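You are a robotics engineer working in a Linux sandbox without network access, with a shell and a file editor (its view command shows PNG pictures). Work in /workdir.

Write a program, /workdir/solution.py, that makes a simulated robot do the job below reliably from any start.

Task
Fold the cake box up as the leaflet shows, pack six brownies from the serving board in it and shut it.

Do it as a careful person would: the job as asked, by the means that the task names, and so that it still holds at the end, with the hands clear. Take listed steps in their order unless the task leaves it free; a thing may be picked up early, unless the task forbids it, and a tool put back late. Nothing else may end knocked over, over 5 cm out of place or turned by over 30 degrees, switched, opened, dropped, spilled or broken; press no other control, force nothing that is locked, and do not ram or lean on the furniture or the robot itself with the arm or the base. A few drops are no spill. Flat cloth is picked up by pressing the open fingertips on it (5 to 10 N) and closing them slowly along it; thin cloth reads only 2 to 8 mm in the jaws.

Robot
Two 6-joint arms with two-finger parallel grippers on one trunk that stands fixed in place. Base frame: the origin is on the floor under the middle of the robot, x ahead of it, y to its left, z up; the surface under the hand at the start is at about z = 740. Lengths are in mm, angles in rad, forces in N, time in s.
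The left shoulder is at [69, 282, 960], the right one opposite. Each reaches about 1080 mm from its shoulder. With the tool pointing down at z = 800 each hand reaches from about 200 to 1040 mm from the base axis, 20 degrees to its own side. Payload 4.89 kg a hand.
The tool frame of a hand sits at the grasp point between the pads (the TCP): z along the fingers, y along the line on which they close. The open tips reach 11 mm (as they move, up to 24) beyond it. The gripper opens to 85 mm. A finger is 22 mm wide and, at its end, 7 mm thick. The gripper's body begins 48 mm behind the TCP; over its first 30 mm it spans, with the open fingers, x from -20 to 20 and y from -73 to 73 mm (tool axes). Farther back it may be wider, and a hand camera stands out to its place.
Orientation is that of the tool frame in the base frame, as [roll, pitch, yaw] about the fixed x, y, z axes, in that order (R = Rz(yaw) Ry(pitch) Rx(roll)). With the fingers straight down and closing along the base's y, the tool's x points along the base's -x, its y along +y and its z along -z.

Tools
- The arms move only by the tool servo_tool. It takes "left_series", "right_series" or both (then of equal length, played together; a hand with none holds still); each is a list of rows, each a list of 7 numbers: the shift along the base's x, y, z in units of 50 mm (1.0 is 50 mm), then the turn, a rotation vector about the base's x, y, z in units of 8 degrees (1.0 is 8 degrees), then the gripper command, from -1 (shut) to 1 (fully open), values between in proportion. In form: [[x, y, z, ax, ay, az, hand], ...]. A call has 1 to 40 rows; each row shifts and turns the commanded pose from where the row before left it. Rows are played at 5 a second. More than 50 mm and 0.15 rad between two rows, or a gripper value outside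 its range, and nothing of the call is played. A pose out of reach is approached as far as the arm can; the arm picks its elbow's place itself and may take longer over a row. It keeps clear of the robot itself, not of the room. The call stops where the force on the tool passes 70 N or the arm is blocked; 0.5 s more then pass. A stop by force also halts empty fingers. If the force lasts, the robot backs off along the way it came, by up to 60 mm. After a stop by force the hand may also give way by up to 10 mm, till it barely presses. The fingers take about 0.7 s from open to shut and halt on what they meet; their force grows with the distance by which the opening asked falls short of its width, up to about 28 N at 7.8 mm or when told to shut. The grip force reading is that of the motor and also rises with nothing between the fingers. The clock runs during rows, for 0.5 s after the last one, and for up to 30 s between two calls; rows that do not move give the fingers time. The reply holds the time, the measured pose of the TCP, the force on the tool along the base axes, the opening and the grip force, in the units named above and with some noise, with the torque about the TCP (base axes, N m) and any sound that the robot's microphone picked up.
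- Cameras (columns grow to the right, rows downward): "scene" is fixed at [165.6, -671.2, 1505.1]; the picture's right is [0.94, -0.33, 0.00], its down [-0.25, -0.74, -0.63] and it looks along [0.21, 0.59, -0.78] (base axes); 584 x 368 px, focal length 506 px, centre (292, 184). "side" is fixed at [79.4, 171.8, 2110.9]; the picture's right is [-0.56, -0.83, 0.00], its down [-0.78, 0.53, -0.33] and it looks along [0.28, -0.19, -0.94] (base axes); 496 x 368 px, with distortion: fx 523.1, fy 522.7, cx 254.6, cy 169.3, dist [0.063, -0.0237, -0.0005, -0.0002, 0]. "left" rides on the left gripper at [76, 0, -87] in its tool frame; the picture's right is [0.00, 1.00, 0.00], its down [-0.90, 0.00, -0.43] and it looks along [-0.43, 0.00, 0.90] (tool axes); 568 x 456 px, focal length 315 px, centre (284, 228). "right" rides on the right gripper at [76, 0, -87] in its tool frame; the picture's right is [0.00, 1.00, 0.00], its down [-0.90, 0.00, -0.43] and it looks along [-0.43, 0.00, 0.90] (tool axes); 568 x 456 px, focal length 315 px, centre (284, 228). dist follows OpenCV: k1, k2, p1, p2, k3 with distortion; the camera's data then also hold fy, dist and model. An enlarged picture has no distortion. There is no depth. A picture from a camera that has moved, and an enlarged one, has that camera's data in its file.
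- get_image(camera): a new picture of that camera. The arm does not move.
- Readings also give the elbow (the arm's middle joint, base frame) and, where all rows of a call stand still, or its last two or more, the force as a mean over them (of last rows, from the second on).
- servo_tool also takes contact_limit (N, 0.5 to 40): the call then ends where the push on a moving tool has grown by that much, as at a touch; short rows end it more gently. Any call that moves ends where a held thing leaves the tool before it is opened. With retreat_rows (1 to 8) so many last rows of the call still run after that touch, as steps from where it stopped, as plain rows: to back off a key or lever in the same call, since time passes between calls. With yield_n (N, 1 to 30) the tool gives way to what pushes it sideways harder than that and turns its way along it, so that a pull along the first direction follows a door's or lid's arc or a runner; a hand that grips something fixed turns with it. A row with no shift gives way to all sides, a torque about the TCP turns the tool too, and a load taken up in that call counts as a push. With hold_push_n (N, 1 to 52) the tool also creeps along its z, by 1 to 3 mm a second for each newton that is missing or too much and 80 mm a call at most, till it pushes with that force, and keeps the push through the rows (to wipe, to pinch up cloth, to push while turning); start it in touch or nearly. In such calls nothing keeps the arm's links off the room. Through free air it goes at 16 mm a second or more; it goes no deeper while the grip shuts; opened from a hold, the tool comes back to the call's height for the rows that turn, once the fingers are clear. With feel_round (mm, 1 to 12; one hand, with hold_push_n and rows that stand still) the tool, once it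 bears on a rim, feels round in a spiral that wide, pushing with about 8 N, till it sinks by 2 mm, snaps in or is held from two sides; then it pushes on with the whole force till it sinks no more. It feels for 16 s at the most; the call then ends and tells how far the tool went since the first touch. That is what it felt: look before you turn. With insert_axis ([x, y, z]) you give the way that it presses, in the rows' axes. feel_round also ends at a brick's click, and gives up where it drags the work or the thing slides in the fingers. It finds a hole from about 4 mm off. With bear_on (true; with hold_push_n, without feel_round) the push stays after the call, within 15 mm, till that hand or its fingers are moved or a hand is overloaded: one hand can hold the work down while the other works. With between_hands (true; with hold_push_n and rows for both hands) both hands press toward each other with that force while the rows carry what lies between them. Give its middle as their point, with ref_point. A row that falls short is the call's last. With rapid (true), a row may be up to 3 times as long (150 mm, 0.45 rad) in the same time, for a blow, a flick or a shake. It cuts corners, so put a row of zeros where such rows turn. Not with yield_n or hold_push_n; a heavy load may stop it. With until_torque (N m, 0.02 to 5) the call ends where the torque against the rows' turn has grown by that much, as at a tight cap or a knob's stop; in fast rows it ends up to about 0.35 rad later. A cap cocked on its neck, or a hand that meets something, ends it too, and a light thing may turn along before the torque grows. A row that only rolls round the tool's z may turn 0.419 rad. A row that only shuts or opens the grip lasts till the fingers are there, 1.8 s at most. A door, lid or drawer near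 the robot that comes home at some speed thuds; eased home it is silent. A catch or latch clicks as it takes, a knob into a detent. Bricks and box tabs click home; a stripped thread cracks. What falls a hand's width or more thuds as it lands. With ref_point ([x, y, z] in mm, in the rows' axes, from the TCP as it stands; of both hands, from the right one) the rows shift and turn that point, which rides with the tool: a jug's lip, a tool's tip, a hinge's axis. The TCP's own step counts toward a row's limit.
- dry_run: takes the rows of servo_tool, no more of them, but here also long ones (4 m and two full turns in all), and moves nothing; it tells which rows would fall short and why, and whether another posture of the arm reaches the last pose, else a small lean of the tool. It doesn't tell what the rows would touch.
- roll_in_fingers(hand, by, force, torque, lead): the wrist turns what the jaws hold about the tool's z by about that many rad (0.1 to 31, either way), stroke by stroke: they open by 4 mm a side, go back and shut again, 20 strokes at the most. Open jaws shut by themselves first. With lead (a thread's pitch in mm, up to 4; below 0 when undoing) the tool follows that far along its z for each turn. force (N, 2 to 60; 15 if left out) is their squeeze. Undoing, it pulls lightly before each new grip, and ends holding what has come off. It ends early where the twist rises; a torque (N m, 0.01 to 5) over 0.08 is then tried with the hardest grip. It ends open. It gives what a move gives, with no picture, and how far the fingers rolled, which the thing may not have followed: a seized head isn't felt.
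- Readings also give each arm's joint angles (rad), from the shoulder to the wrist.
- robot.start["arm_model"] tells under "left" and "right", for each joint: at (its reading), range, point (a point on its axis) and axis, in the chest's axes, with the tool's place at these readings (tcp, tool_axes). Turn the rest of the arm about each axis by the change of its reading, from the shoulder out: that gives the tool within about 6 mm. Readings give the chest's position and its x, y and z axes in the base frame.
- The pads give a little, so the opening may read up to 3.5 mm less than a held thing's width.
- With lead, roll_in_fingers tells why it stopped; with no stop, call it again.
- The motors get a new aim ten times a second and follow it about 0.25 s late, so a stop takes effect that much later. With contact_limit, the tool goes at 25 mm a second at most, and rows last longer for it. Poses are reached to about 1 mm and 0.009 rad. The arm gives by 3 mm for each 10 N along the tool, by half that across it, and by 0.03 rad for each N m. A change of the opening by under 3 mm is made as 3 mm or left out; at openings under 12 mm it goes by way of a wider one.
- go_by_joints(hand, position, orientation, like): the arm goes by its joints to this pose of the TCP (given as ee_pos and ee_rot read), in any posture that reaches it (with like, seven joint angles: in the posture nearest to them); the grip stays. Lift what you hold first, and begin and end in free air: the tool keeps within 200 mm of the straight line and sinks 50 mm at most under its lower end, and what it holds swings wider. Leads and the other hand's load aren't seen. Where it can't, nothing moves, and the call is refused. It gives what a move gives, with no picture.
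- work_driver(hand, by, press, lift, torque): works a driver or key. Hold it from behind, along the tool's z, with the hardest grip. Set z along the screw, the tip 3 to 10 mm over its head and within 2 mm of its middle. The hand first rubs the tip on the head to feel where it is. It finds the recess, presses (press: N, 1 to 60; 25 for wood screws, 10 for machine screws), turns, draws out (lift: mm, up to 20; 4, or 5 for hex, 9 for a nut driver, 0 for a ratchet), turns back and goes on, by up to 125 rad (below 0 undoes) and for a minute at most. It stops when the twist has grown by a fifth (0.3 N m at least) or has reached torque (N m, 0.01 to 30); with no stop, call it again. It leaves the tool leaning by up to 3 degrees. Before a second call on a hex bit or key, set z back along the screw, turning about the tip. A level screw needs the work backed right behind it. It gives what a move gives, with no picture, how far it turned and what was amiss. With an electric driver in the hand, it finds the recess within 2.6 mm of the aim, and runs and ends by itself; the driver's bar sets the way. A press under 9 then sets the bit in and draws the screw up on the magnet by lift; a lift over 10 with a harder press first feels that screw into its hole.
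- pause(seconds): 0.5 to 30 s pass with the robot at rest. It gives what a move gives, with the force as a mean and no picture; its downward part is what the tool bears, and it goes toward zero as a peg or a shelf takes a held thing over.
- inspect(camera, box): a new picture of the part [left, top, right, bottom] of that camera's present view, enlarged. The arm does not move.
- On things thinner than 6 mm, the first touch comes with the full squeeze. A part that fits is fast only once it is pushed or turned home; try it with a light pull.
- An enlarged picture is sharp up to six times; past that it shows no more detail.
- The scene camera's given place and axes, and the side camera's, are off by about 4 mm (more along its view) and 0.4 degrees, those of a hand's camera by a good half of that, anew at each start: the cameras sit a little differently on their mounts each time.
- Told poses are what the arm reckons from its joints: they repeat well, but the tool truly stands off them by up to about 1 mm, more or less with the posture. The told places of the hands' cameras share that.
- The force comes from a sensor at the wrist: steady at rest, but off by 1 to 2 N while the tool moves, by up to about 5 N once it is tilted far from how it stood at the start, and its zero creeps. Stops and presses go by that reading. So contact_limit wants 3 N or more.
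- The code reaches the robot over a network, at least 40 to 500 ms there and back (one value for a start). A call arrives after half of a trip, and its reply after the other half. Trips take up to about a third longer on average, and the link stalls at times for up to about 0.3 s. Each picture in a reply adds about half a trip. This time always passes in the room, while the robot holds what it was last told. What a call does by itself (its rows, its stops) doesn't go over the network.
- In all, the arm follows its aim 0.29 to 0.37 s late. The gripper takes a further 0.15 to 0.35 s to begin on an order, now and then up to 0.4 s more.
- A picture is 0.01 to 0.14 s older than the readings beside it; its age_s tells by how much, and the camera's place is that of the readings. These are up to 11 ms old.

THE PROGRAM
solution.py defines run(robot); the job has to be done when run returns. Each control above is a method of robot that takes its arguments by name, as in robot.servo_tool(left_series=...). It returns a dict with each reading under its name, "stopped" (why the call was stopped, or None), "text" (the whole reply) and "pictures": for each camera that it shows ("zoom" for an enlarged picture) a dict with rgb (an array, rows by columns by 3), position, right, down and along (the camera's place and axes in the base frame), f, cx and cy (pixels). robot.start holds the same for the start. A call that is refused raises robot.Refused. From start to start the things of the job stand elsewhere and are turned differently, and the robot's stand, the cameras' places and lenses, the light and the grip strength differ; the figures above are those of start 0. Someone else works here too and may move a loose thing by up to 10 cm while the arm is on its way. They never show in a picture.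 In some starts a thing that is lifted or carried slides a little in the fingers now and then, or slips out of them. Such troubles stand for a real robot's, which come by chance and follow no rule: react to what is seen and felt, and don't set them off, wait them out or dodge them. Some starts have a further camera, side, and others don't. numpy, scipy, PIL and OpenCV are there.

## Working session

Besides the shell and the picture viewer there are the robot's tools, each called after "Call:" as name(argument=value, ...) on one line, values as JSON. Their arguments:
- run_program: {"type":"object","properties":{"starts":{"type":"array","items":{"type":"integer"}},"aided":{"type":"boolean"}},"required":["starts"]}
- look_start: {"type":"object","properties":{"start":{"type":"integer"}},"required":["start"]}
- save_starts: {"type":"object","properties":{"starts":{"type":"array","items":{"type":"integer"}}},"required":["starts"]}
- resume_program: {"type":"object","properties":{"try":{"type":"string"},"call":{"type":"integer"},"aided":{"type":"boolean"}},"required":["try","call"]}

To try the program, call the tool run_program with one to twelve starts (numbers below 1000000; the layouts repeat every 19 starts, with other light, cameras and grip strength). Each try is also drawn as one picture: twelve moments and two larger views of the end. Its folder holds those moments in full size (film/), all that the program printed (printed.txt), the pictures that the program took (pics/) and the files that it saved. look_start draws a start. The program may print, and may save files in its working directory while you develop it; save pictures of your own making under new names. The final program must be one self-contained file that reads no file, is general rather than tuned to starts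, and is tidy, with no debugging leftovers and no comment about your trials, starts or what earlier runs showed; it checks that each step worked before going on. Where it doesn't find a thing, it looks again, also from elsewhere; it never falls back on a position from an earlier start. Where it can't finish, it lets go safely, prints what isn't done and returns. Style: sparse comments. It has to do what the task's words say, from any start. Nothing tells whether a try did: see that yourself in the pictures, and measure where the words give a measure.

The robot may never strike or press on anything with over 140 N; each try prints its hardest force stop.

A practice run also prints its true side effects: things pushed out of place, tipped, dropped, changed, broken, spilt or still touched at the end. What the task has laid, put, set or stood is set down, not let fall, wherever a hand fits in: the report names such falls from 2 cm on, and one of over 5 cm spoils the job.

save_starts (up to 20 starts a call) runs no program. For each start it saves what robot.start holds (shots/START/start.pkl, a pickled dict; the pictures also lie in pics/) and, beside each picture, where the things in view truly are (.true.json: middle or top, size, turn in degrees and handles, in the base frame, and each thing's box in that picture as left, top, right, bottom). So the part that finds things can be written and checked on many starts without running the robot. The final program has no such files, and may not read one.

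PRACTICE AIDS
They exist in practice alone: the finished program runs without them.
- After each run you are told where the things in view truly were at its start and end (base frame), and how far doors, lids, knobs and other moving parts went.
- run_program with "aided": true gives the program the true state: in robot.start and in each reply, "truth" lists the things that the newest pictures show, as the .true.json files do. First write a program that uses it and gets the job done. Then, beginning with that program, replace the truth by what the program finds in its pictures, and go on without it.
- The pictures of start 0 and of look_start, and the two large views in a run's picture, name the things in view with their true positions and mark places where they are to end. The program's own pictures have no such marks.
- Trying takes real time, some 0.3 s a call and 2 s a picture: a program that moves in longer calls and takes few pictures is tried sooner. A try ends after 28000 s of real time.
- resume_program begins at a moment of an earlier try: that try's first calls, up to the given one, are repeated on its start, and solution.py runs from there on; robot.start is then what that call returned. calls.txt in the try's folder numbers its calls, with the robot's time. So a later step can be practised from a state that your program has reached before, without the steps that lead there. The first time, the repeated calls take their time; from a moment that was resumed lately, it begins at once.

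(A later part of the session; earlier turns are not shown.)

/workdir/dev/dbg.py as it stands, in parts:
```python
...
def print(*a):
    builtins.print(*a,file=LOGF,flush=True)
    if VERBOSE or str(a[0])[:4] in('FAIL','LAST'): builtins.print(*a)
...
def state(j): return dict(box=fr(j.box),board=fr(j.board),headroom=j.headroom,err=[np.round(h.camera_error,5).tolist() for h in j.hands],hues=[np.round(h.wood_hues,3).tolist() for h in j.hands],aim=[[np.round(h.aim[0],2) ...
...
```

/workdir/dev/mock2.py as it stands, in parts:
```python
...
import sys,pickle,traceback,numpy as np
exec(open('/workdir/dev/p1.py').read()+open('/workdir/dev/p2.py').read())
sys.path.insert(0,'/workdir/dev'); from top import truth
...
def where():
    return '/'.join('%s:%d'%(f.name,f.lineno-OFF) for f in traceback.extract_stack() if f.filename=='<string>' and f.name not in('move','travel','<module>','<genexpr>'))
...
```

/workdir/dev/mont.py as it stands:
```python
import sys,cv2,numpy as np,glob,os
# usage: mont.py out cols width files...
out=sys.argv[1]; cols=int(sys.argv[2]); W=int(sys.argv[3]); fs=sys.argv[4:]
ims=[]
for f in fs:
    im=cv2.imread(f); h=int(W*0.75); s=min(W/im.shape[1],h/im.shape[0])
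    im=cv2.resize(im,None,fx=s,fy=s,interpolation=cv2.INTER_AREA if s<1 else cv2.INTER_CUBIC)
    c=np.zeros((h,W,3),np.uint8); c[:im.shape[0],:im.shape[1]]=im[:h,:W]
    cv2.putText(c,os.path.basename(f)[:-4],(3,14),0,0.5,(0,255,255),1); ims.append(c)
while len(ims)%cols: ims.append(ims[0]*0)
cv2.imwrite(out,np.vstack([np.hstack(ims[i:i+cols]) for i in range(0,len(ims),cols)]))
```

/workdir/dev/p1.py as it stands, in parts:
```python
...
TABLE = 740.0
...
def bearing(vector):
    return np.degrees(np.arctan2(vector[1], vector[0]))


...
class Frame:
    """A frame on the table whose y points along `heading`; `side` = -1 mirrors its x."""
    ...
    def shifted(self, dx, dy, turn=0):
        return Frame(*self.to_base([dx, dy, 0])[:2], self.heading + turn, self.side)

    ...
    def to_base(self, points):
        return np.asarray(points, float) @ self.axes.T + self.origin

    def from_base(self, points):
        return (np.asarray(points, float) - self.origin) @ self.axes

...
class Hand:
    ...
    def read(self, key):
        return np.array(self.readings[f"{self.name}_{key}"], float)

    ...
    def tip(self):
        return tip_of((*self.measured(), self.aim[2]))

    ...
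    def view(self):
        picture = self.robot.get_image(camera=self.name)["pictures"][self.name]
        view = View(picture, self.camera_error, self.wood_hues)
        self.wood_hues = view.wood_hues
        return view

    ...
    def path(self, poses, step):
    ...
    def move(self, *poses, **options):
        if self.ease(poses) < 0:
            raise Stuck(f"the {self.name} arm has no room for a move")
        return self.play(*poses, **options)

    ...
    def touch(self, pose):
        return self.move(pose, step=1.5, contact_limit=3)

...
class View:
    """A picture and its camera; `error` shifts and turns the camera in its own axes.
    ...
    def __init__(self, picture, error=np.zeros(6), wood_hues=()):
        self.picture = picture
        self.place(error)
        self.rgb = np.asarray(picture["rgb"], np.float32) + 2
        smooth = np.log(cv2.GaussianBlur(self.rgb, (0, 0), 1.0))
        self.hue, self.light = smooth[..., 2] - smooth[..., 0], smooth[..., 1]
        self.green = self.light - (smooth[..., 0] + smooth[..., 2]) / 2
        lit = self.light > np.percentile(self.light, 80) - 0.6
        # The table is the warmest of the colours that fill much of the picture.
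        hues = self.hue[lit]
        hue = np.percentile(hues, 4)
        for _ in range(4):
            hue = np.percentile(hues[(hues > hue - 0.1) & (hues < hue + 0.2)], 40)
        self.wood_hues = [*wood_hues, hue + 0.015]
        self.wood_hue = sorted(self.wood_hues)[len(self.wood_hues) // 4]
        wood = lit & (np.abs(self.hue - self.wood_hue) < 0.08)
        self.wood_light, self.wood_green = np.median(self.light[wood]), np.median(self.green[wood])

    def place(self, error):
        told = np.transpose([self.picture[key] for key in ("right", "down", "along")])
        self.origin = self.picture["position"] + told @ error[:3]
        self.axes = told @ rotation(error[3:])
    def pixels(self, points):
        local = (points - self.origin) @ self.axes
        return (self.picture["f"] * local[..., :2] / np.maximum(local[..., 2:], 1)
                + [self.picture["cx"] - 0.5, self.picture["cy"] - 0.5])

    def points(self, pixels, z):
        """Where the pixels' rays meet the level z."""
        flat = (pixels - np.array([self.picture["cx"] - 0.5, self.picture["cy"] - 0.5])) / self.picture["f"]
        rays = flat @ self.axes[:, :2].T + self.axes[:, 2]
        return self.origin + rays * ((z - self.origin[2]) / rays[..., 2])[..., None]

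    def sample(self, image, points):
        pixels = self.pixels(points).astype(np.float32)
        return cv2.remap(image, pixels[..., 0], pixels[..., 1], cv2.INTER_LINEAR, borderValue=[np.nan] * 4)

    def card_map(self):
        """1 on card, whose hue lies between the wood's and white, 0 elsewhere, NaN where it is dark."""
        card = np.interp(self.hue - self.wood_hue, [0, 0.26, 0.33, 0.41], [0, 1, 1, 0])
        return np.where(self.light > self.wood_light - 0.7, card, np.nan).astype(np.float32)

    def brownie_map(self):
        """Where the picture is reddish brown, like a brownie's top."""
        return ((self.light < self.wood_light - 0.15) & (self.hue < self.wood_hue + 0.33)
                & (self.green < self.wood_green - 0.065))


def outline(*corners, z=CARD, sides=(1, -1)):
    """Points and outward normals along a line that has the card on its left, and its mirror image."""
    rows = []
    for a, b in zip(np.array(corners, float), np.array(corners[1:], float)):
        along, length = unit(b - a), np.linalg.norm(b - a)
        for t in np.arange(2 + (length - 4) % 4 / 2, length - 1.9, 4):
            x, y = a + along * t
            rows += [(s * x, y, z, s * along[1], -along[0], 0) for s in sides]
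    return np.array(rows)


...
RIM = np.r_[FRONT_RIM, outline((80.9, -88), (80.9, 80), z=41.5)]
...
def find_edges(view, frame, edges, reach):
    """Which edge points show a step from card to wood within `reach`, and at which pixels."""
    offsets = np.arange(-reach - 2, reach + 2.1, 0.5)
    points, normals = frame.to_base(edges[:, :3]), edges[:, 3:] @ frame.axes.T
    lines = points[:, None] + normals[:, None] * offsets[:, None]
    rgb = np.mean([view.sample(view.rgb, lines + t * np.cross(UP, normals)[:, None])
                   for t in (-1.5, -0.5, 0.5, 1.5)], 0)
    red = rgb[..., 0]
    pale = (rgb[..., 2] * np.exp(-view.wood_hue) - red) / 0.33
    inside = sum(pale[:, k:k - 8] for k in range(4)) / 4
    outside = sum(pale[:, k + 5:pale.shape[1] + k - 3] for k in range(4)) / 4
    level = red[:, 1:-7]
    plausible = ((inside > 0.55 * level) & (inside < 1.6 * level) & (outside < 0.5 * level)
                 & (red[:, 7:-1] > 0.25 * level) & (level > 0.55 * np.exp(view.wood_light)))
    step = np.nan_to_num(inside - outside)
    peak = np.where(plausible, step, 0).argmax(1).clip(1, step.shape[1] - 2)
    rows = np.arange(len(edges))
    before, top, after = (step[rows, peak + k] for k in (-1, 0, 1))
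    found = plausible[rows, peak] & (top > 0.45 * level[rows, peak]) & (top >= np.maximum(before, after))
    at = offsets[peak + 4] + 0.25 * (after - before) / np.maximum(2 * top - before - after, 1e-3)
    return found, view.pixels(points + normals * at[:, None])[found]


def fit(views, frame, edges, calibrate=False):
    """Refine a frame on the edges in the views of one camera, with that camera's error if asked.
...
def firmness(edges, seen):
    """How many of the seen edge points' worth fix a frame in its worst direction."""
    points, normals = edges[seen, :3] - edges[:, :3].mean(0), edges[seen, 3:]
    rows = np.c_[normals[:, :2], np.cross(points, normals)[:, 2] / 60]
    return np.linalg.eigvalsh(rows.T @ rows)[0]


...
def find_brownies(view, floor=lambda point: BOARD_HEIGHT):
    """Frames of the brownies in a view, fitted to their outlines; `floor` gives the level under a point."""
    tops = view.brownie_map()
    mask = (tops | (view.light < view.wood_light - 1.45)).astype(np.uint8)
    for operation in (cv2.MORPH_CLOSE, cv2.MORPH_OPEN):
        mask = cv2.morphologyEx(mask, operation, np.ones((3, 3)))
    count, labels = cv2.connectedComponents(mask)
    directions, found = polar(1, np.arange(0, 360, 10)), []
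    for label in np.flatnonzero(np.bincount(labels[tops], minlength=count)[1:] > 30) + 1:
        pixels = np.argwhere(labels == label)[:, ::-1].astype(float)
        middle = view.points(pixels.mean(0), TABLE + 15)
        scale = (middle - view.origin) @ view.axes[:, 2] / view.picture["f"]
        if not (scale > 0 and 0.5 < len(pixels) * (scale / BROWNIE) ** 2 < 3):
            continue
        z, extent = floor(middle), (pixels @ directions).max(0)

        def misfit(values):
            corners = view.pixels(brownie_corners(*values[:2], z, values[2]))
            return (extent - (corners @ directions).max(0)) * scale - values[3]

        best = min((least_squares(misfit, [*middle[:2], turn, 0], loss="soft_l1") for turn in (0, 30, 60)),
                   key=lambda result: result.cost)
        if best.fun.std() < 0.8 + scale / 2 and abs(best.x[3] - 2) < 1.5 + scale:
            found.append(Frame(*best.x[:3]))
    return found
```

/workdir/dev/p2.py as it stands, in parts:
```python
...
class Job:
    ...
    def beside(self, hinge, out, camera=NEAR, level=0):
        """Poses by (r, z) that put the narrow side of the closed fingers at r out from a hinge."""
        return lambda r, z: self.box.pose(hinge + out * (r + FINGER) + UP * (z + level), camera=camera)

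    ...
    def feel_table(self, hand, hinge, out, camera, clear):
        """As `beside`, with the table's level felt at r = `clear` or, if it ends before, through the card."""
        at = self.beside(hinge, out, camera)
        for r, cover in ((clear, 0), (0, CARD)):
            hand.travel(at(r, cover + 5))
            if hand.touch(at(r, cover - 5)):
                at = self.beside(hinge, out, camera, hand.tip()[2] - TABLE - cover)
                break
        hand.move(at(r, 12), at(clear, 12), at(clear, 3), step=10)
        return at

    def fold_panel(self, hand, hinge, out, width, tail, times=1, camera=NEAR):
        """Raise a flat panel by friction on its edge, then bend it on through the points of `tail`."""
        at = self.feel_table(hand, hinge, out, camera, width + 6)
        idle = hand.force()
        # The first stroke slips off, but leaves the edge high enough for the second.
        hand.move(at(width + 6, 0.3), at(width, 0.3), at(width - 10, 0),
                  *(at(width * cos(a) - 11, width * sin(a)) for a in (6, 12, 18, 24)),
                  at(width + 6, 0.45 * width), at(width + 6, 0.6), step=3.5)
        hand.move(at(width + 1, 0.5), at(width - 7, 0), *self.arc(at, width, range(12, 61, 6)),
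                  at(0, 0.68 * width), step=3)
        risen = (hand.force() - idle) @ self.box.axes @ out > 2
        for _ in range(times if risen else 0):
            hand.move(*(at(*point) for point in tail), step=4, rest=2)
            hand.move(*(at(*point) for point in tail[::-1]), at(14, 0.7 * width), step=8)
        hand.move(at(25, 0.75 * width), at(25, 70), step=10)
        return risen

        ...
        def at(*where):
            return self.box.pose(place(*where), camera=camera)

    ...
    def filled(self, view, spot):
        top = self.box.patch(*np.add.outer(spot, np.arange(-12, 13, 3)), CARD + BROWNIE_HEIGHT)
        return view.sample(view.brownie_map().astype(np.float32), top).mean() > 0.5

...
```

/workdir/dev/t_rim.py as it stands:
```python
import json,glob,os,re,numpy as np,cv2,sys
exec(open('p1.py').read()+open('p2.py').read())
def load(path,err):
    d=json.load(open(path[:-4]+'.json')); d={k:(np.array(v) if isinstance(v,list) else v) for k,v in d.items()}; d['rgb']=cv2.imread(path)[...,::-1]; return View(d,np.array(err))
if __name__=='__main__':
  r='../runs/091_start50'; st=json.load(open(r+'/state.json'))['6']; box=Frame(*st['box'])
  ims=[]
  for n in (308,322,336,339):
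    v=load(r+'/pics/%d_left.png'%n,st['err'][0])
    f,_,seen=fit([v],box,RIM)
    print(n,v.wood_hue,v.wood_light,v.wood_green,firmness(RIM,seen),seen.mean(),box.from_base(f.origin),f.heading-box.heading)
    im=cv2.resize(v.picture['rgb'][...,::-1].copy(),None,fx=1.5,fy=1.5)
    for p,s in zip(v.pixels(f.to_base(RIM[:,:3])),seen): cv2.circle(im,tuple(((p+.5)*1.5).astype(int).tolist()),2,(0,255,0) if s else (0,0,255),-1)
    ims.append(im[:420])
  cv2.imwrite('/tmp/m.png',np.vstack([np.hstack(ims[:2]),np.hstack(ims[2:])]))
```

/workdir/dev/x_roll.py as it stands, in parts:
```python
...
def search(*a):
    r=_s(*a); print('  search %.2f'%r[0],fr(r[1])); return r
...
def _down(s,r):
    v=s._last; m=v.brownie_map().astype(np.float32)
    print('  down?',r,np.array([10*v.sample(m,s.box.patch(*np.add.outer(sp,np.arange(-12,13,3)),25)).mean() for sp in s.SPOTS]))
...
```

```bash
cd /workdir; python - <<'E'
s=open('dev/p2.py').read()
old=s[s.index('            if hand.touch(at(r, cover - 5)):'):s.index("    def fold_panel(")]
new='''            hand.touch(at(r, cover - 4))
            level = hand.tip()[2] - TABLE - cover
            if level > -1:
                break
        hand.move(at(r, 12), at(clear, 12), at(clear, 3), step=10)
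        return self.beside(hinge, out, camera, level)

'''
s=s.replace(old,new)
open('dev/p2.py','w').write(s)
E
cd dev; cat > t_66.py <<'E'
from t_rim import *
np.set_printoptions(precision=2,suppress=True)
def draw(v,f,E,seen,s=1.4):
    im=cv2.resize(v.picture['rgb'][...,::-1].copy(),None,fx=s,fy=s)
    for p,k in zip(v.pixels(f.to_base(E[:,:3])),seen): cv2.circle(im,tuple(((p+.5)*s).astype(int).tolist()),2,(0,255,0) if k else (0,0,255),-1)
    return im[:420]
if __name__=='__main__':
    r='../runs/109_start66'
    e=json.load(open('../runs/110_start66/state.json'))['1']['err'][0]
    T=Frame(589,162,223); ims=[]
    for n in (344,361,379,397):
        v=load(r+'/pics/%d_left.png'%n,e)
        d=v.picture
        print('hand heading',bearing(-np.array(d['right'])),bearing(np.array(d['right'])))
        for start in (T,T.shifted(3,3,3),T.shifted(-3,3,-3)):
            f,_,seen=fit([v],start,RIM); print(n,'%.2f %.2f f%.0f'%(v.wood_hue,v.wood_light,firmness(RIM,seen)),T.from_base(f.origin),f.heading-T.heading,seen.sum())
        print([T.from_base(b.origin)[:2] for b in find_brownies(v,lambda p:3)])
        ims.append(draw(v,f,RIM,seen))
    cv2.imwrite('/tmp/m.png',np.vstack([np.hstack(ims[:2]),np.hstack(ims[2:])]))
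E
python t_66.py
```

```text
hand heading -139.11967673557263 40.88032326442738
344 -0.60 4.74 f25 [-3.83 -2.91  0.  ] -0.22508156963715464 78
344 -0.60 4.74 f25 [-3.83 -2.91  0.  ] -0.22505382911538163 78
344 -0.60 4.74 f25 [-3.83 -2.91  0.  ] -0.22486210352909097 78
[array([ 41.66, -32.96]), array([42.36, 27.46])]
hand heading -134.27477570094075 45.72522429905925
361 -0.60 4.77 f26 [-3.56 -2.8   0.  ] -0.2787823495457644 79
361 -0.60 4.77 f26 [-3.56 -2.81  0.  ] -0.2788925477298392 79
361 -0.60 4.77 f26 [-3.56 -2.8   0.  ] -0.27894941290591646 79
[array([43.25, 26.37]), array([ 41.98, -33.07]), array([-296.62,  357.76])]
hand heading -135.26336181597588 44.73663818402412
379 -0.60 4.73 f27 [-3.24 -2.16  0.  ] -0.09267051926474323 79
379 -0.60 4.73 f27 [-3.24 -2.16  0.  ] -0.09264267090287603 79
379 -0.60 4.73 f27 [-3.24 -2.16  0.  ] -0.09271749415907493 79
[array([43.29, 26.13]), array([ 42.42, -32.3 ]), array([-297.02,  357.14])]
hand heading -134.30318284549134 45.69681715450868
397 -0.60 4.71 f26 [-2.55 -1.41  0.  ] 0.0713860672193789 78
397 -0.60 4.71 f26 [-2.55 -1.41  0.  ] 0.0713052198730395 78
397 -0.60 4.71 f26 [-2.55 -1.41  0.  ] 0.07128701646104219 78
[array([43.82, 26.18]), array([ 43.15, -31.32]), array([-296.56,  356.6 ])]
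```

View /tmp/m.png

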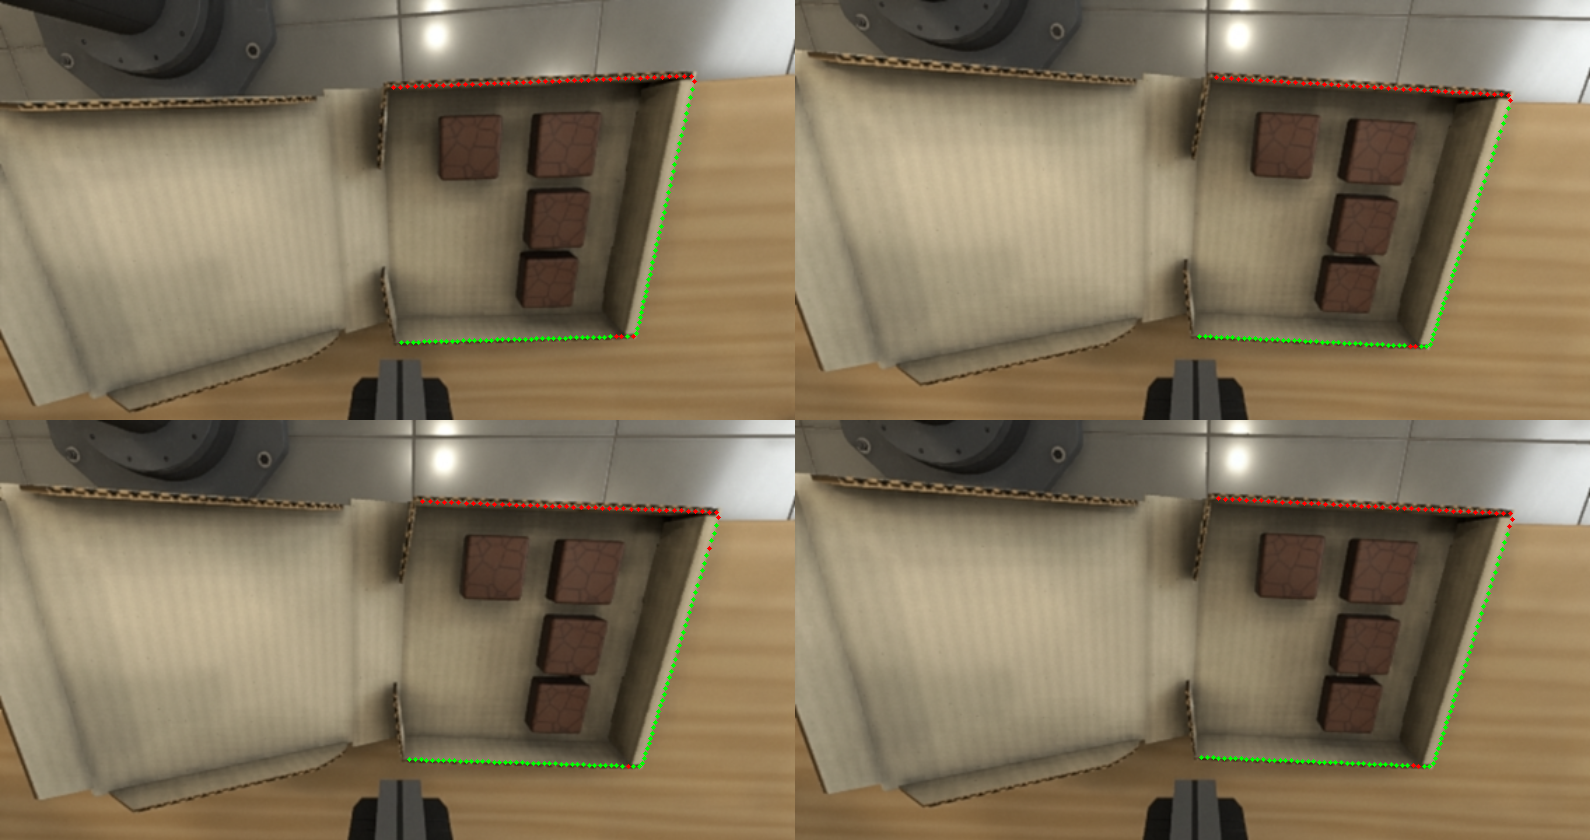

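```bash
cd /workdir/dev; cat > t_66b.py <<'E'
from t_66 import *
r='../runs/109_start66'
e=json.load(open('../runs/110_start66/state.json'))['1']['err'][0]
def load2(path,err,hues):
    d=json.load(open(path[:-4]+'.json')); d={k:(np.array(v) if isinstance(v,list) else v) for k,v in d.items()}; d['rgb']=cv2.imread(path)[...,::-1]; return View(d,np.array(err),hues)
hues=[];V={}
for p in sorted(glob.glob(r+'/pics/*_left.png'))[1:]:
    v=load2(p,e,hues); hues=v.wood_hues; V[int(os.path.basename(p)[:3])]=v
print(np.round(hues,2))
T=Frame(589,162,223); ims=[]
for n in (344,361,379,397):
    v=V[n]
    for start in (T.shifted(-3,-3,-2),T.shifted(-3,-3,2.7)):
        f,_,seen=fit([v],start,RIM); print(n,'%.2f %.2f f%.0f'%(v.wood_hue,v.wood_light,firmness(RIM,seen)),T.from_base(f.origin),f.heading-T.heading,seen.sum())
    ims.append(draw(v,f,RIM,seen))
cv2.imwrite('/tmp/m.png',np.vstack([np.hstack(ims[:2]),np.hstack(ims[2:])]))
for n in (324,341,344,361,379,397):
    d=V[n].picture; print(n,d['position'],d['right'],d['along'])
E
python t_66b.py
```

```text
[-0.6  -0.59 -0.61 -0.6  -0.57 -0.57 -0.59 -0.58 -0.56 -0.57 -0.56 -0.56
 -0.56 -0.57 -0.62 -0.6  -0.55 -0.56 -0.61 -0.57 -0.57 -0.63 -0.55 -0.57
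 -0.63 -0.62 -0.6  -0.6  -0.57 -0.27 -0.6  -0.57 -0.27 -0.6  -0.56 -0.27
 -0.6  -0.57 -0.27 -0.6  -0.57 -0.27 -0.6  -0.57 -0.27 -0.6  -0.57 -0.27
 -0.6  -0.57 -0.27 -0.6  -0.57 -0.27]
344 -0.60 4.73 f25 [-3.83 -2.91  0.  ] -0.22517705538294308 78
344 -0.60 4.73 f25 [-3.83 -2.91  0.  ] -0.22495043299778672 78
361 -0.60 4.77 f26 [-3.56 -2.8   0.  ] -0.27908509510766066 79
361 -0.60 4.77 f26 [-3.56 -2.8   0.  ] -0.2791894903099603 79
379 -0.60 4.73 f26 [-3.24 -2.16  0.  ] -0.09528509203167346 78
379 -0.60 4.73 f26 [-3.24 -2.16  0.  ] -0.09246513044729454 78
397 -0.60 4.71 f26 [-2.55 -1.41  0.  ] 0.07070083579915831 78
397 -0.60 4.71 f26 [-2.55 -1.41  0.  ] 0.07048058839004057 78
324 [ 609.7  142.5 1060. ] [ 0.72  0.69 -0.  ] [ 0.3  -0.31 -0.9 ]
341 [ 611.4  141.7 1061.1] [ 0.73  0.69 -0.  ] [ 0.3  -0.32 -0.9 ]
344 [ 489.7  162.7 1060.8] [0.76 0.65 0.  ] [ 0.28 -0.33 -0.9 ]
361 [ 480.7  149.8 1060.6] [0.7  0.72 0.  ] [ 0.31 -0.3  -0.9 ]
379 [ 480.4  149.2 1060.7] [ 0.71  0.7  -0.  ] [ 0.3 -0.3 -0.9]
397 [ 478.9  147.1 1060.6] [0.7  0.72 0.  ] [ 0.31 -0.3  -0.9 ]
```

```bash
cd /workdir/dev; cat >> t_66b.py <<'E'
print()
ims=[]
for n in (344,361,379,397):
    v=V[n]; d=v.picture
    h=bearing(d['right'])+180
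    F=Frame(0,0,h); o=d['position']-F.axes@[76-5,0,0]
    start=Frame(o[0],o[1],h)
    f,_,seen=fit([v],start,RIM); print(n,'start',T.from_base(start.origin),start.heading-T.heading,'f%.0f'%firmness(RIM,seen),T.from_base(f.origin),f.heading-T.heading,seen.sum())
    ims.append(draw(v,f,RIM,seen))
cv2.imwrite('/tmp/m.png',np.vstack([np.hstack(ims[:2]),np.hstack(ims[2:])]))
E
python t_66b.py | tail -4
```

```text
344 start [-2.72 74.77  0.  ] -2.119676735572625 f14 [-6.51 83.11  0.  ] 2.4593688718086923 42
361 start [-5.98 84.15  0.  ] 2.7252242990592492 f14 [-6.28 84.83  0.  ] 2.472370123369444 42
379 start [-6.26 86.    0.  ] 1.736638184024116 f15 [-6.16 85.47  0.  ] 2.595573302626093 46
397 start [-6.73 87.34  0.  ] 2.6968171545086648 f16 [-6.28 86.06  0.  ] 3.2682521389064902 42
```

View /tmp/m.png

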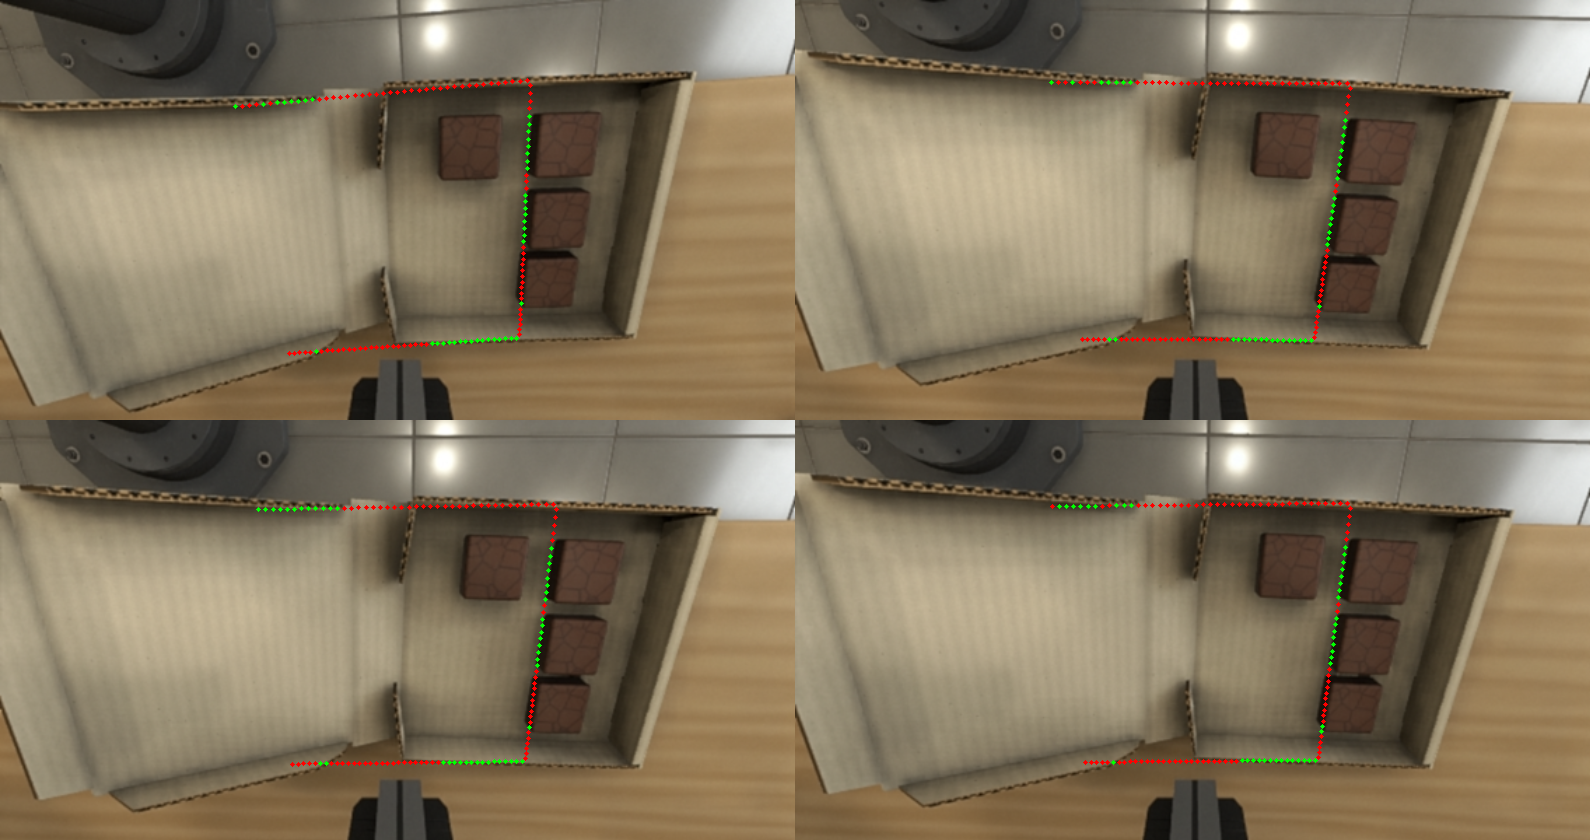

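```bash
cd /workdir/dev; python - <<'E'
s=open('p1.py').read()
old=s[s.index('    def card_map(self):'):s.index('def outline(')]
new='''    def card_map(self):
        """1 on card, whose hue lies between the wood's and white, 0 elsewhere, NaN on cake and in shade."""
        card = np.interp(self.hue - self.wood_hue, [0, 0.26, 0.33, 0.41], [0, 1, 1, 0])
        return np.where((self.light > self.wood_light - 0.7) & (self.cake == 0), card, np.float32("nan"))


'''
s=s.replace(old,new)
s=s.replace('''np.median(self.green[wood])
''','''np.median(self.green[wood])
        # A brownie's top is reddish brown.
        self.cake = np.float32((self.light < self.wood_light - 0.15) & (self.hue < self.wood_hue + 0.33)
                               & (self.green < self.wood_green - 0.065))
''')
s=s.replace('''return np.where((self.light > self.wood_light - 0.7) & (self.cake == 0), card, np.float32("nan"))''','''return np.float32(np.where((self.light > self.wood_light - 0.7) & (self.cake == 0), card, np.nan))''')
s=s.replace("    tops = view.brownie_map()\n","    tops = view.cake > 0\n")
old='''    return found, view.pixels(points + normals * at[:, None])[found]
'''
new='''    beyond = points[:, None] + normals[:, None] * np.add.outer(at, [6, 9, 12])[..., None]
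    found &= np.nansum(view.sample(view.cake, beyond), 1) < 1.5
    return found, view.pixels(points + normals * at[:, None])[found]
'''
s=s.replace(old,new)
open('p1.py','w').write(s)
s=open('p2.py').read()
s=s.replace("view.sample(view.brownie_map().astype(np.float32), top)","view.sample(view.cake, top)")
open('p2.py','w').write(s)
s=open('x_roll.py').read()
s=s.replace("m=v.brownie_map().astype(np.float32)","m=v.cake")
open('x_roll.py','w').write(s)
E
grep -n brownie_map *.py | grep -v '^p[12]_' | head; cat >> t_66b.py <<'E'
print()
sc=load(r+'/pics/342_scene.png',np.zeros(6))
d=V[341].picture; h=bearing(d['right'])+180; o=d['position']-Frame(0,0,h).axes@[71,0,0]; old=Frame(o[0],o[1],h)
print('old',T.from_base(old.origin))
for vs in ([V[341],sc],[V[341]],[sc]):
    s,f=search(vs,RIM,old,130,range(-45,46,3)); print('%.2f'%s,T.from_base(f.origin),f.heading-T.heading)
    f,_,seen=fit([V[341]],f,RIM); print('  ',T.from_base(f.origin),f.heading-T.heading,firmness(RIM,seen))
ims=[cv2.resize(np.uint8(np.nan_to_num(v.card_map(),nan=.5)*255),(568,400)) for v in (V[341],sc,V[344])]
cv2.imwrite('/tmp/m2.png',np.hstack(ims))
E
python t_66b.py | tail -13
```

```text
t2.py:6:    m=(v.brownie_map()*255|(v.light<v.wood_light-1.45)*120).astype('u1'); ims.append(cv2.resize(np.dstack([m]*3),im.shape[1::-1])); print([b.origin for b in find_brownies(v,lambda p:8)])
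tb2.py:15:    mk=(v.brownie_map()*255|(v.light<v.wood_light-1.45)*120).astype('u1')[y0:y0+80,x0:x0+120]

344 start [-2.72 74.77  0.  ] -2.119676735572625 f1 [-6.8  85.34  0.  ] 3.1503892139289746 30
361 start [-5.98 84.15  0.  ] 2.7252242990592492 f-0 [-6.48 82.35  0.  ] 3.016918673798642 27
379 start [-6.26 86.    0.  ] 1.736638184024116 f0 [-6.15 84.27  0.  ] 2.975931462997238 30
397 start [-6.73 87.34  0.  ] 2.6968171545086648 f0 [-6.24 87.04  0.  ] 3.589153201015847 27

old [-101.12   -2.95    0.  ]
0.52 [-2.09 -2.32  0.  ] 0.33472913776856217
   [-3.77 -3.48  0.  ] -0.24500794077022192 12.83765128212509
0.40 [-5.92 -8.21  0.  ] -2.665270862231438
   [-3.77 -3.48  0.  ] -0.24488865569063023 12.83765128212509
0.51 [-5.21  6.06  0.  ] 0.33472913776856217
   [-3.77 -3.48  0.  ] -0.24481200540142822 12.83765128212509
```

View /tmp/m2.png

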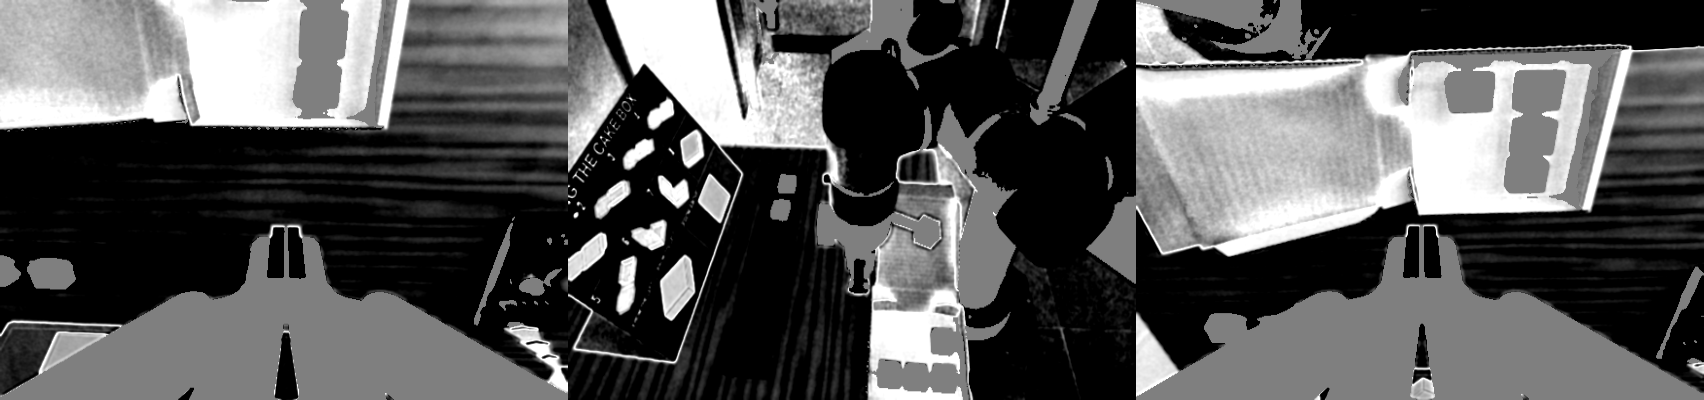

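```bash
cd /workdir; grep -l "left the tool" runs/*/log.txt 2>/dev/null | tr '\n' ' '; echo; grep -h "left the tool" runs/*/log.txt | cut -c1-60 | tail -20; echo; echo full packs:; grep -l "packing the brownies" runs/*/log.txt | wc -l; ls runs/109_start68/pics | grep png | tr '\n' ' ' | cut -c330-900
```

```text
runs/048_start0/log.txt runs/048_start1/log.txt runs/048_start8/log.txt runs/052_start0/log.txt runs/052_start8/log.txt runs/053_start8/log.txt runs/054_start8/log.txt runs/055_start8/log.txt runs/056_start8/log.txt runs/057_start8/log.txt runs/059_start0/log.txt runs/059_start8/log.txt runs/059_start9/log.txt runs/060_start0/log.txt runs/064_start0/log.txt runs/064_start1/log.txt runs/064_start2/log.txt runs/064_start3/log.txt runs/067_start3/log.txt runs/068_start23/log.txt runs/068_start24/log.txt runs/068_start25/log.txt runs/069_start25/log.txt runs/072_start25/log.txt runs/073_start25/log.txt runs/075_start25/log.txt runs/076_start25/log.txt runs/080_start25/log.txt runs/084_start29/log.txt runs/084_start30/log.txt runs/084_start31/log.txt runs/084_start32/log.txt runs/084_start35/log.txt runs/084_start37/log.txt runs/087_start38/log.txt runs/087_start40/log.txt runs/087_start41/log.txt runs/087_start43/log.txt runs/087_start44/log.txt runs/088_start38/log.txt runs/091_start45/log.txt runs/091_start47/log.txt runs/091_start50/log.txt runs/091_start51/log.txt runs/091_start52/log.txt runs/091_start53/log.txt runs/091_start54/log.txt runs/093_start49/log.txt runs/094_start38/log.txt runs/094_start40/log.txt runs/094_start49/log.txt runs/094_start50/log.txt runs/095_start49/log.txt runs/097_start10/log.txt runs/097_start13/log.txt runs/097_start16/log.txt runs/097_start17/log.txt runs/097_start22/log.txt runs/099_start62/log.txt runs/104_start62/log.txt runs/105_start62/log.txt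 runs/106_start62/log.txt runs/107_start62/log.txt runs/108_start62/log.txt runs/110_start68/log.txt 
  STOP 300 stopped in row 8 (left hand): the held thing left
  STOP 332 stopped in row 8 (right hand): the held thing lef
  STOP 238 stopped in row 8 (left hand): the held thing left
  STOP 283 stopped in row 8 (right hand): the held thing lef
  STOP 152 stopped in row 6 (right hand): the held thing lef
  STOP 268 stopped in row 8 (left hand): the held thing left
  STOP 223 stopped in row 8 (left hand): the held thing left
  STOP 253 stopped in row 8 (left hand): the held thing left
  STOP 268 stopped in row 8 (left hand): the held thing left
  STOP 283 stopped in row 8 (left hand): the held thing left
  STOP 316 stopped in row 8 (left hand): the held thing left
  STOP 142 stopped in row 6 (left hand): the held thing left
  STOP 148 stopped in row 4 (left hand): the held thing left
  STOP 349 stopped in row 7 (left hand): the held thing left
  STOP 361 stopped in row 4 (left hand): the held thing left
  STOP 359 stopped in row 8 (left hand): the held thing left
  STOP 361 stopped in row 4 (left hand): the held thing left
  STOP 367 stopped in row 10 (right hand): the held thing le
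  STOP 335 stopped in row 4 (left hand): the held thing left
  STOP 227 stopped in row 8 (left hand): the held thing left

full packs:
2
ft.png 206_left.png 224_right.png 262_left.png 265_left.png 269_left.png 276_left.png 281_left.png 285_left.png 292_left.png 297_left.png 301_left.png 307_left.png 313_left.png 317_left.png 323_left.png 330_left.png 335_left.png 341_left.png 348_left.png 353_left.png 359_left.png 366_left.png 369_left.png 373_left.png 380_left.png 387_left.png 391_left.png 398_left.png 405_left.png 409_left.png 415_left.png 423_left.png 426_left.png 430_left.png 436_left.png 443_left.png 444_scene.png 446_left.png 450_left.png 456_left.png 463_left.png 467_left.png 473_left.png 481
```

```bash
cd /workdir/dev; python mont.py /tmp/m.png 3 560 ../runs/109_start68/pics/{269,276,281,292,297,307}_left.png; grep -B3 -A6 "STOP 227" ../runs/110_start68/log.txt | cut -c1-150
```

```text
    223 l [-192.5 -167.8   88.8] w52.0 g0.0 [ 0. -0.  1.] fw=89 inw=92 Lfe=90 Ls=89 lidflap=52 wtop=86
    225 l [-193.3 -168.8   42. ] w52.0 g0.1 [ 0. -0. -0.] fw=89 inw=92 Lfe=90 Ls=89 lidflap=52 wtop=86
    226 l [-193.4 -168.2   11.8] w52.0 g0.1 [ 1. -1. -0.] fw=89 inw=92 Lfe=90 Ls=89 lidflap=52 wtop=86
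  STOP 227 stopped in row 8 (left hand): the held thing left the tool; the commanded pose is now the measured one
    227 l [-193.6 -167.9   11.9] w38.0 g0.1 [ 1. -0. -0.] fw=89 inw=92 Lfe=90 Ls=89 lidflap=52 wtop=86
    229 l [ 45.5 -29.3  53.2] w38.0 g0.1 [ 0. -0.  0.] fw=89 inw=92 Lfe=90 Ls=89 Rbe=82 Rfe=90 Rs=89 wtop=86
  rimcheck 18 19
    231 l [ 45.6 -29.4   8.4] w37.6 g0.2 [ 1. -0.  0.] fw=89 inw=92 Lfe=90 Ls=89 Rbe=82 Rfe=90 Rs=89 wtop=86
    232 l [ 45.6 -29.4   9.3] w46.0 g0.0 [1. 0. 0.] fw=89 inw=92 Lfe=90 Ls=89 Rbe=82 Rfe=90 Rs=89 wtop=86
    233 l [ 46.  -29.5  68.4] w46.0 g0.0 [ 1. -1. -1.] fw=89 inw=92 Lfe=90 Ls=89 Rbe=82 Rfe=90 Rs=89 wtop=86
```

View /tmp/m.png

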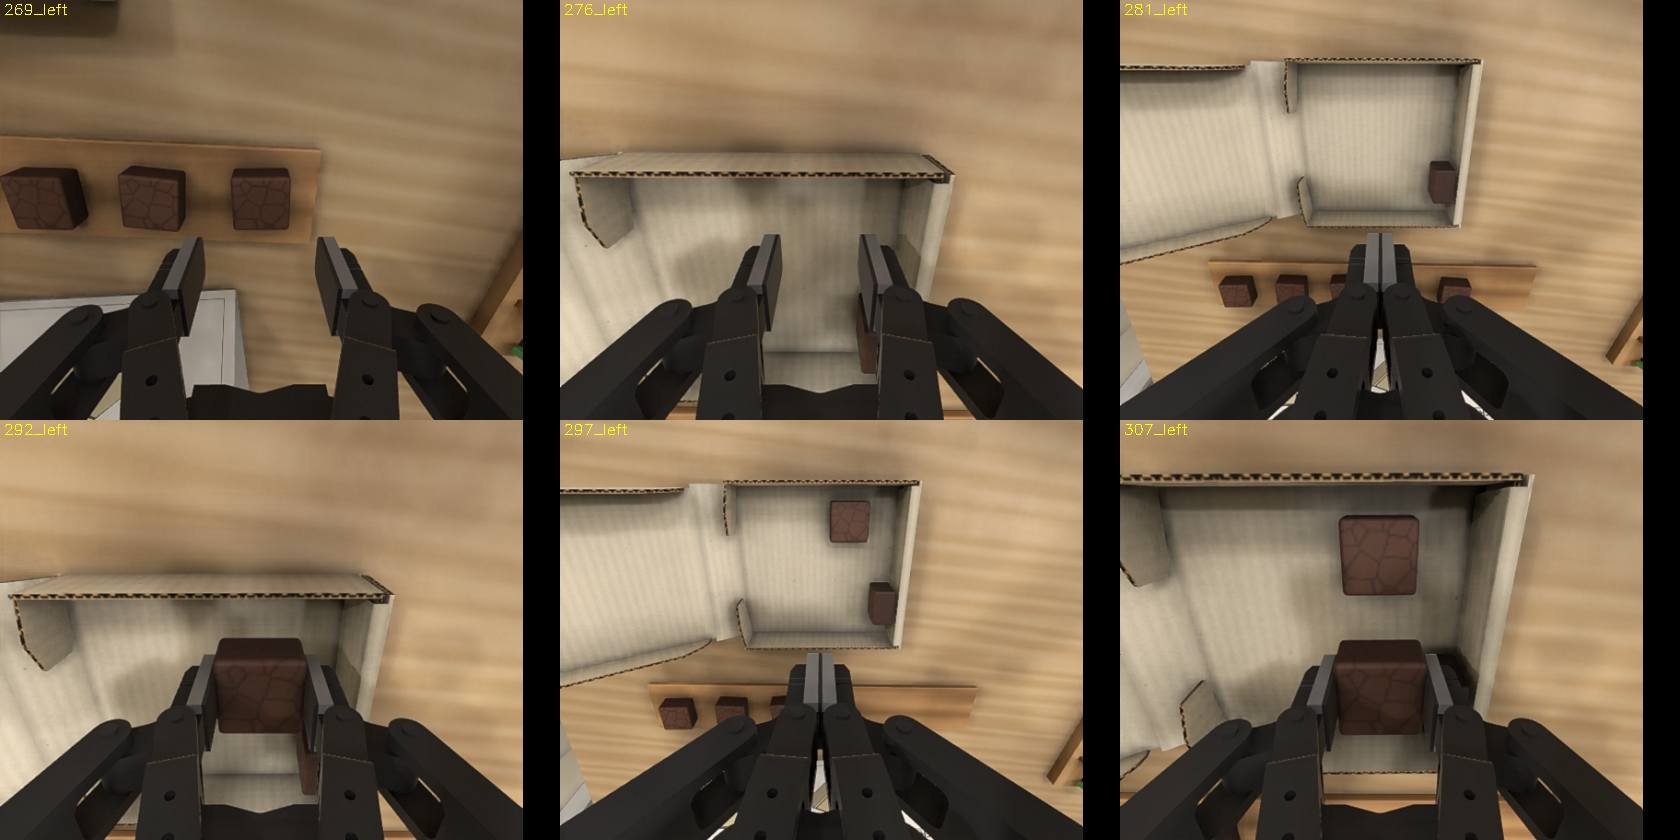

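```bash
cd /workdir; python - <<'E'
import glob,re
for f in sorted(glob.glob('runs/*/log.txt')):
    n=int(f[5:8])
    if n<87: continue
    L=open(f).read().split('\n'); out=[]
    for i,l in enumerate(L):
        if 'rimcheck' in l:
            prev=[x for x in L[max(0,i-4):i]]
            st='S' if any('left the tool' in x for x in prev[:-1]) else ''
            st+='!' if 'left the tool' in prev[-2] and False else ''
            w=[re.search(r'w(\S+) g(\S+)',x).groups() for x in prev if re.search(r' w\d\S+ g',x)][-2:]
            out.append(st+'/'.join(a for a,b in w)+'g'+w[-1][1])
    if out: print(f[5:16],' '.join(out))
E
```

```text
092_start49 36.9/36.9g0.9
093_start49 36.9/36.9g0.7 36.9/36.9g0.8 37.2/37.2g0.6 36.4/36.4g0.7 34.8/34.8g1.2 37.2/37.2g0.5
094_start38 36.5/36.5g1.3 36.8/36.8g0.1 35.2/35.2g1.1 35.2/34.7g1.7 36.5/36.5g0.7 36.8/36.8g1.2
094_start40 35.3/35.3g1.6 36.7/36.7g0.7 37.1/37.1g1.1 35.6/35.3g0.8 36.7/36.4g0.6 S36.0/36.4g0.9
094_start49 34.8/34.8g1.4 S36.4/36.4g0.9 36.9/37.2g1.0 36.9/36.9g1.0 36.9/36.9g0.3 S45.2/35.6g1.1 S45.2/35.6g0.0 36.0/36.0g1.3 S45.2/35.6g0.5
094_start50 37.2/36.7g0.1 36.7/36.7g0.9 36.3/36.3g1.7 36.7/36.3g0.5 36.3/36.3g0.9 34.1/34.1g2.6
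097_start10 36.4/36.4g0.4 36.4/36.4g0.4 36.9/36.9g1.1 36.9/36.9g0.9 36.9/36.9g0.8 S36.9/36.9g0.3
097_start13 36.8/36.8g1.4 S36.8/36.8g0.2 36.8/36.8g0.9 37.1/36.8g1.2 S36.5/37.1g0.6 35.2/35.2g1.6
097_start16 37.0/37.0g0.8 37.0/37.0g0.9 37.0/36.3g1.1 37.0/36.3g0.3 37.0/37.0g1.1 36.3/36.3g1.3
097_start17 36.7/36.7g1.4 36.7/36.7g1.2 34.7/34.7g1.8 S37.7/37.7g0.1 36.4/36.4g0.8 36.7/36.7g1.1 34.7/34.7g1.5
097_start19 36.5/36.5g1.3 36.9/36.9g1.1 36.5/36.5g0.4 36.9/36.9g1.5 34.6/34.6g1.6 36.9/36.9g1.2
097_start22 S38.1/38.1g0.1 36.8/36.8g1.0 S40.3/36.5g0.4 S36.5/36.8g0.0 S43.5/35.8g1.0 35.8/35.8g1.4 S35.8/36.5g0.6 36.5/36.8g1.0
099_start62 35.2/35.2g1.5 35.2/35.2g1.3 35.2/35.2g0.9 36.8/37.2g0.6 36.8/36.8g0.7 34.8/34.4g1.7
110_start68 S38.0/38.0g0.1 36.8/36.8g0.9 36.8/36.8g1.6 36.4/36.4g0.5 36.8/36.8g1.5 36.8/36.8g1.1 36.8/36.4g1.1
```

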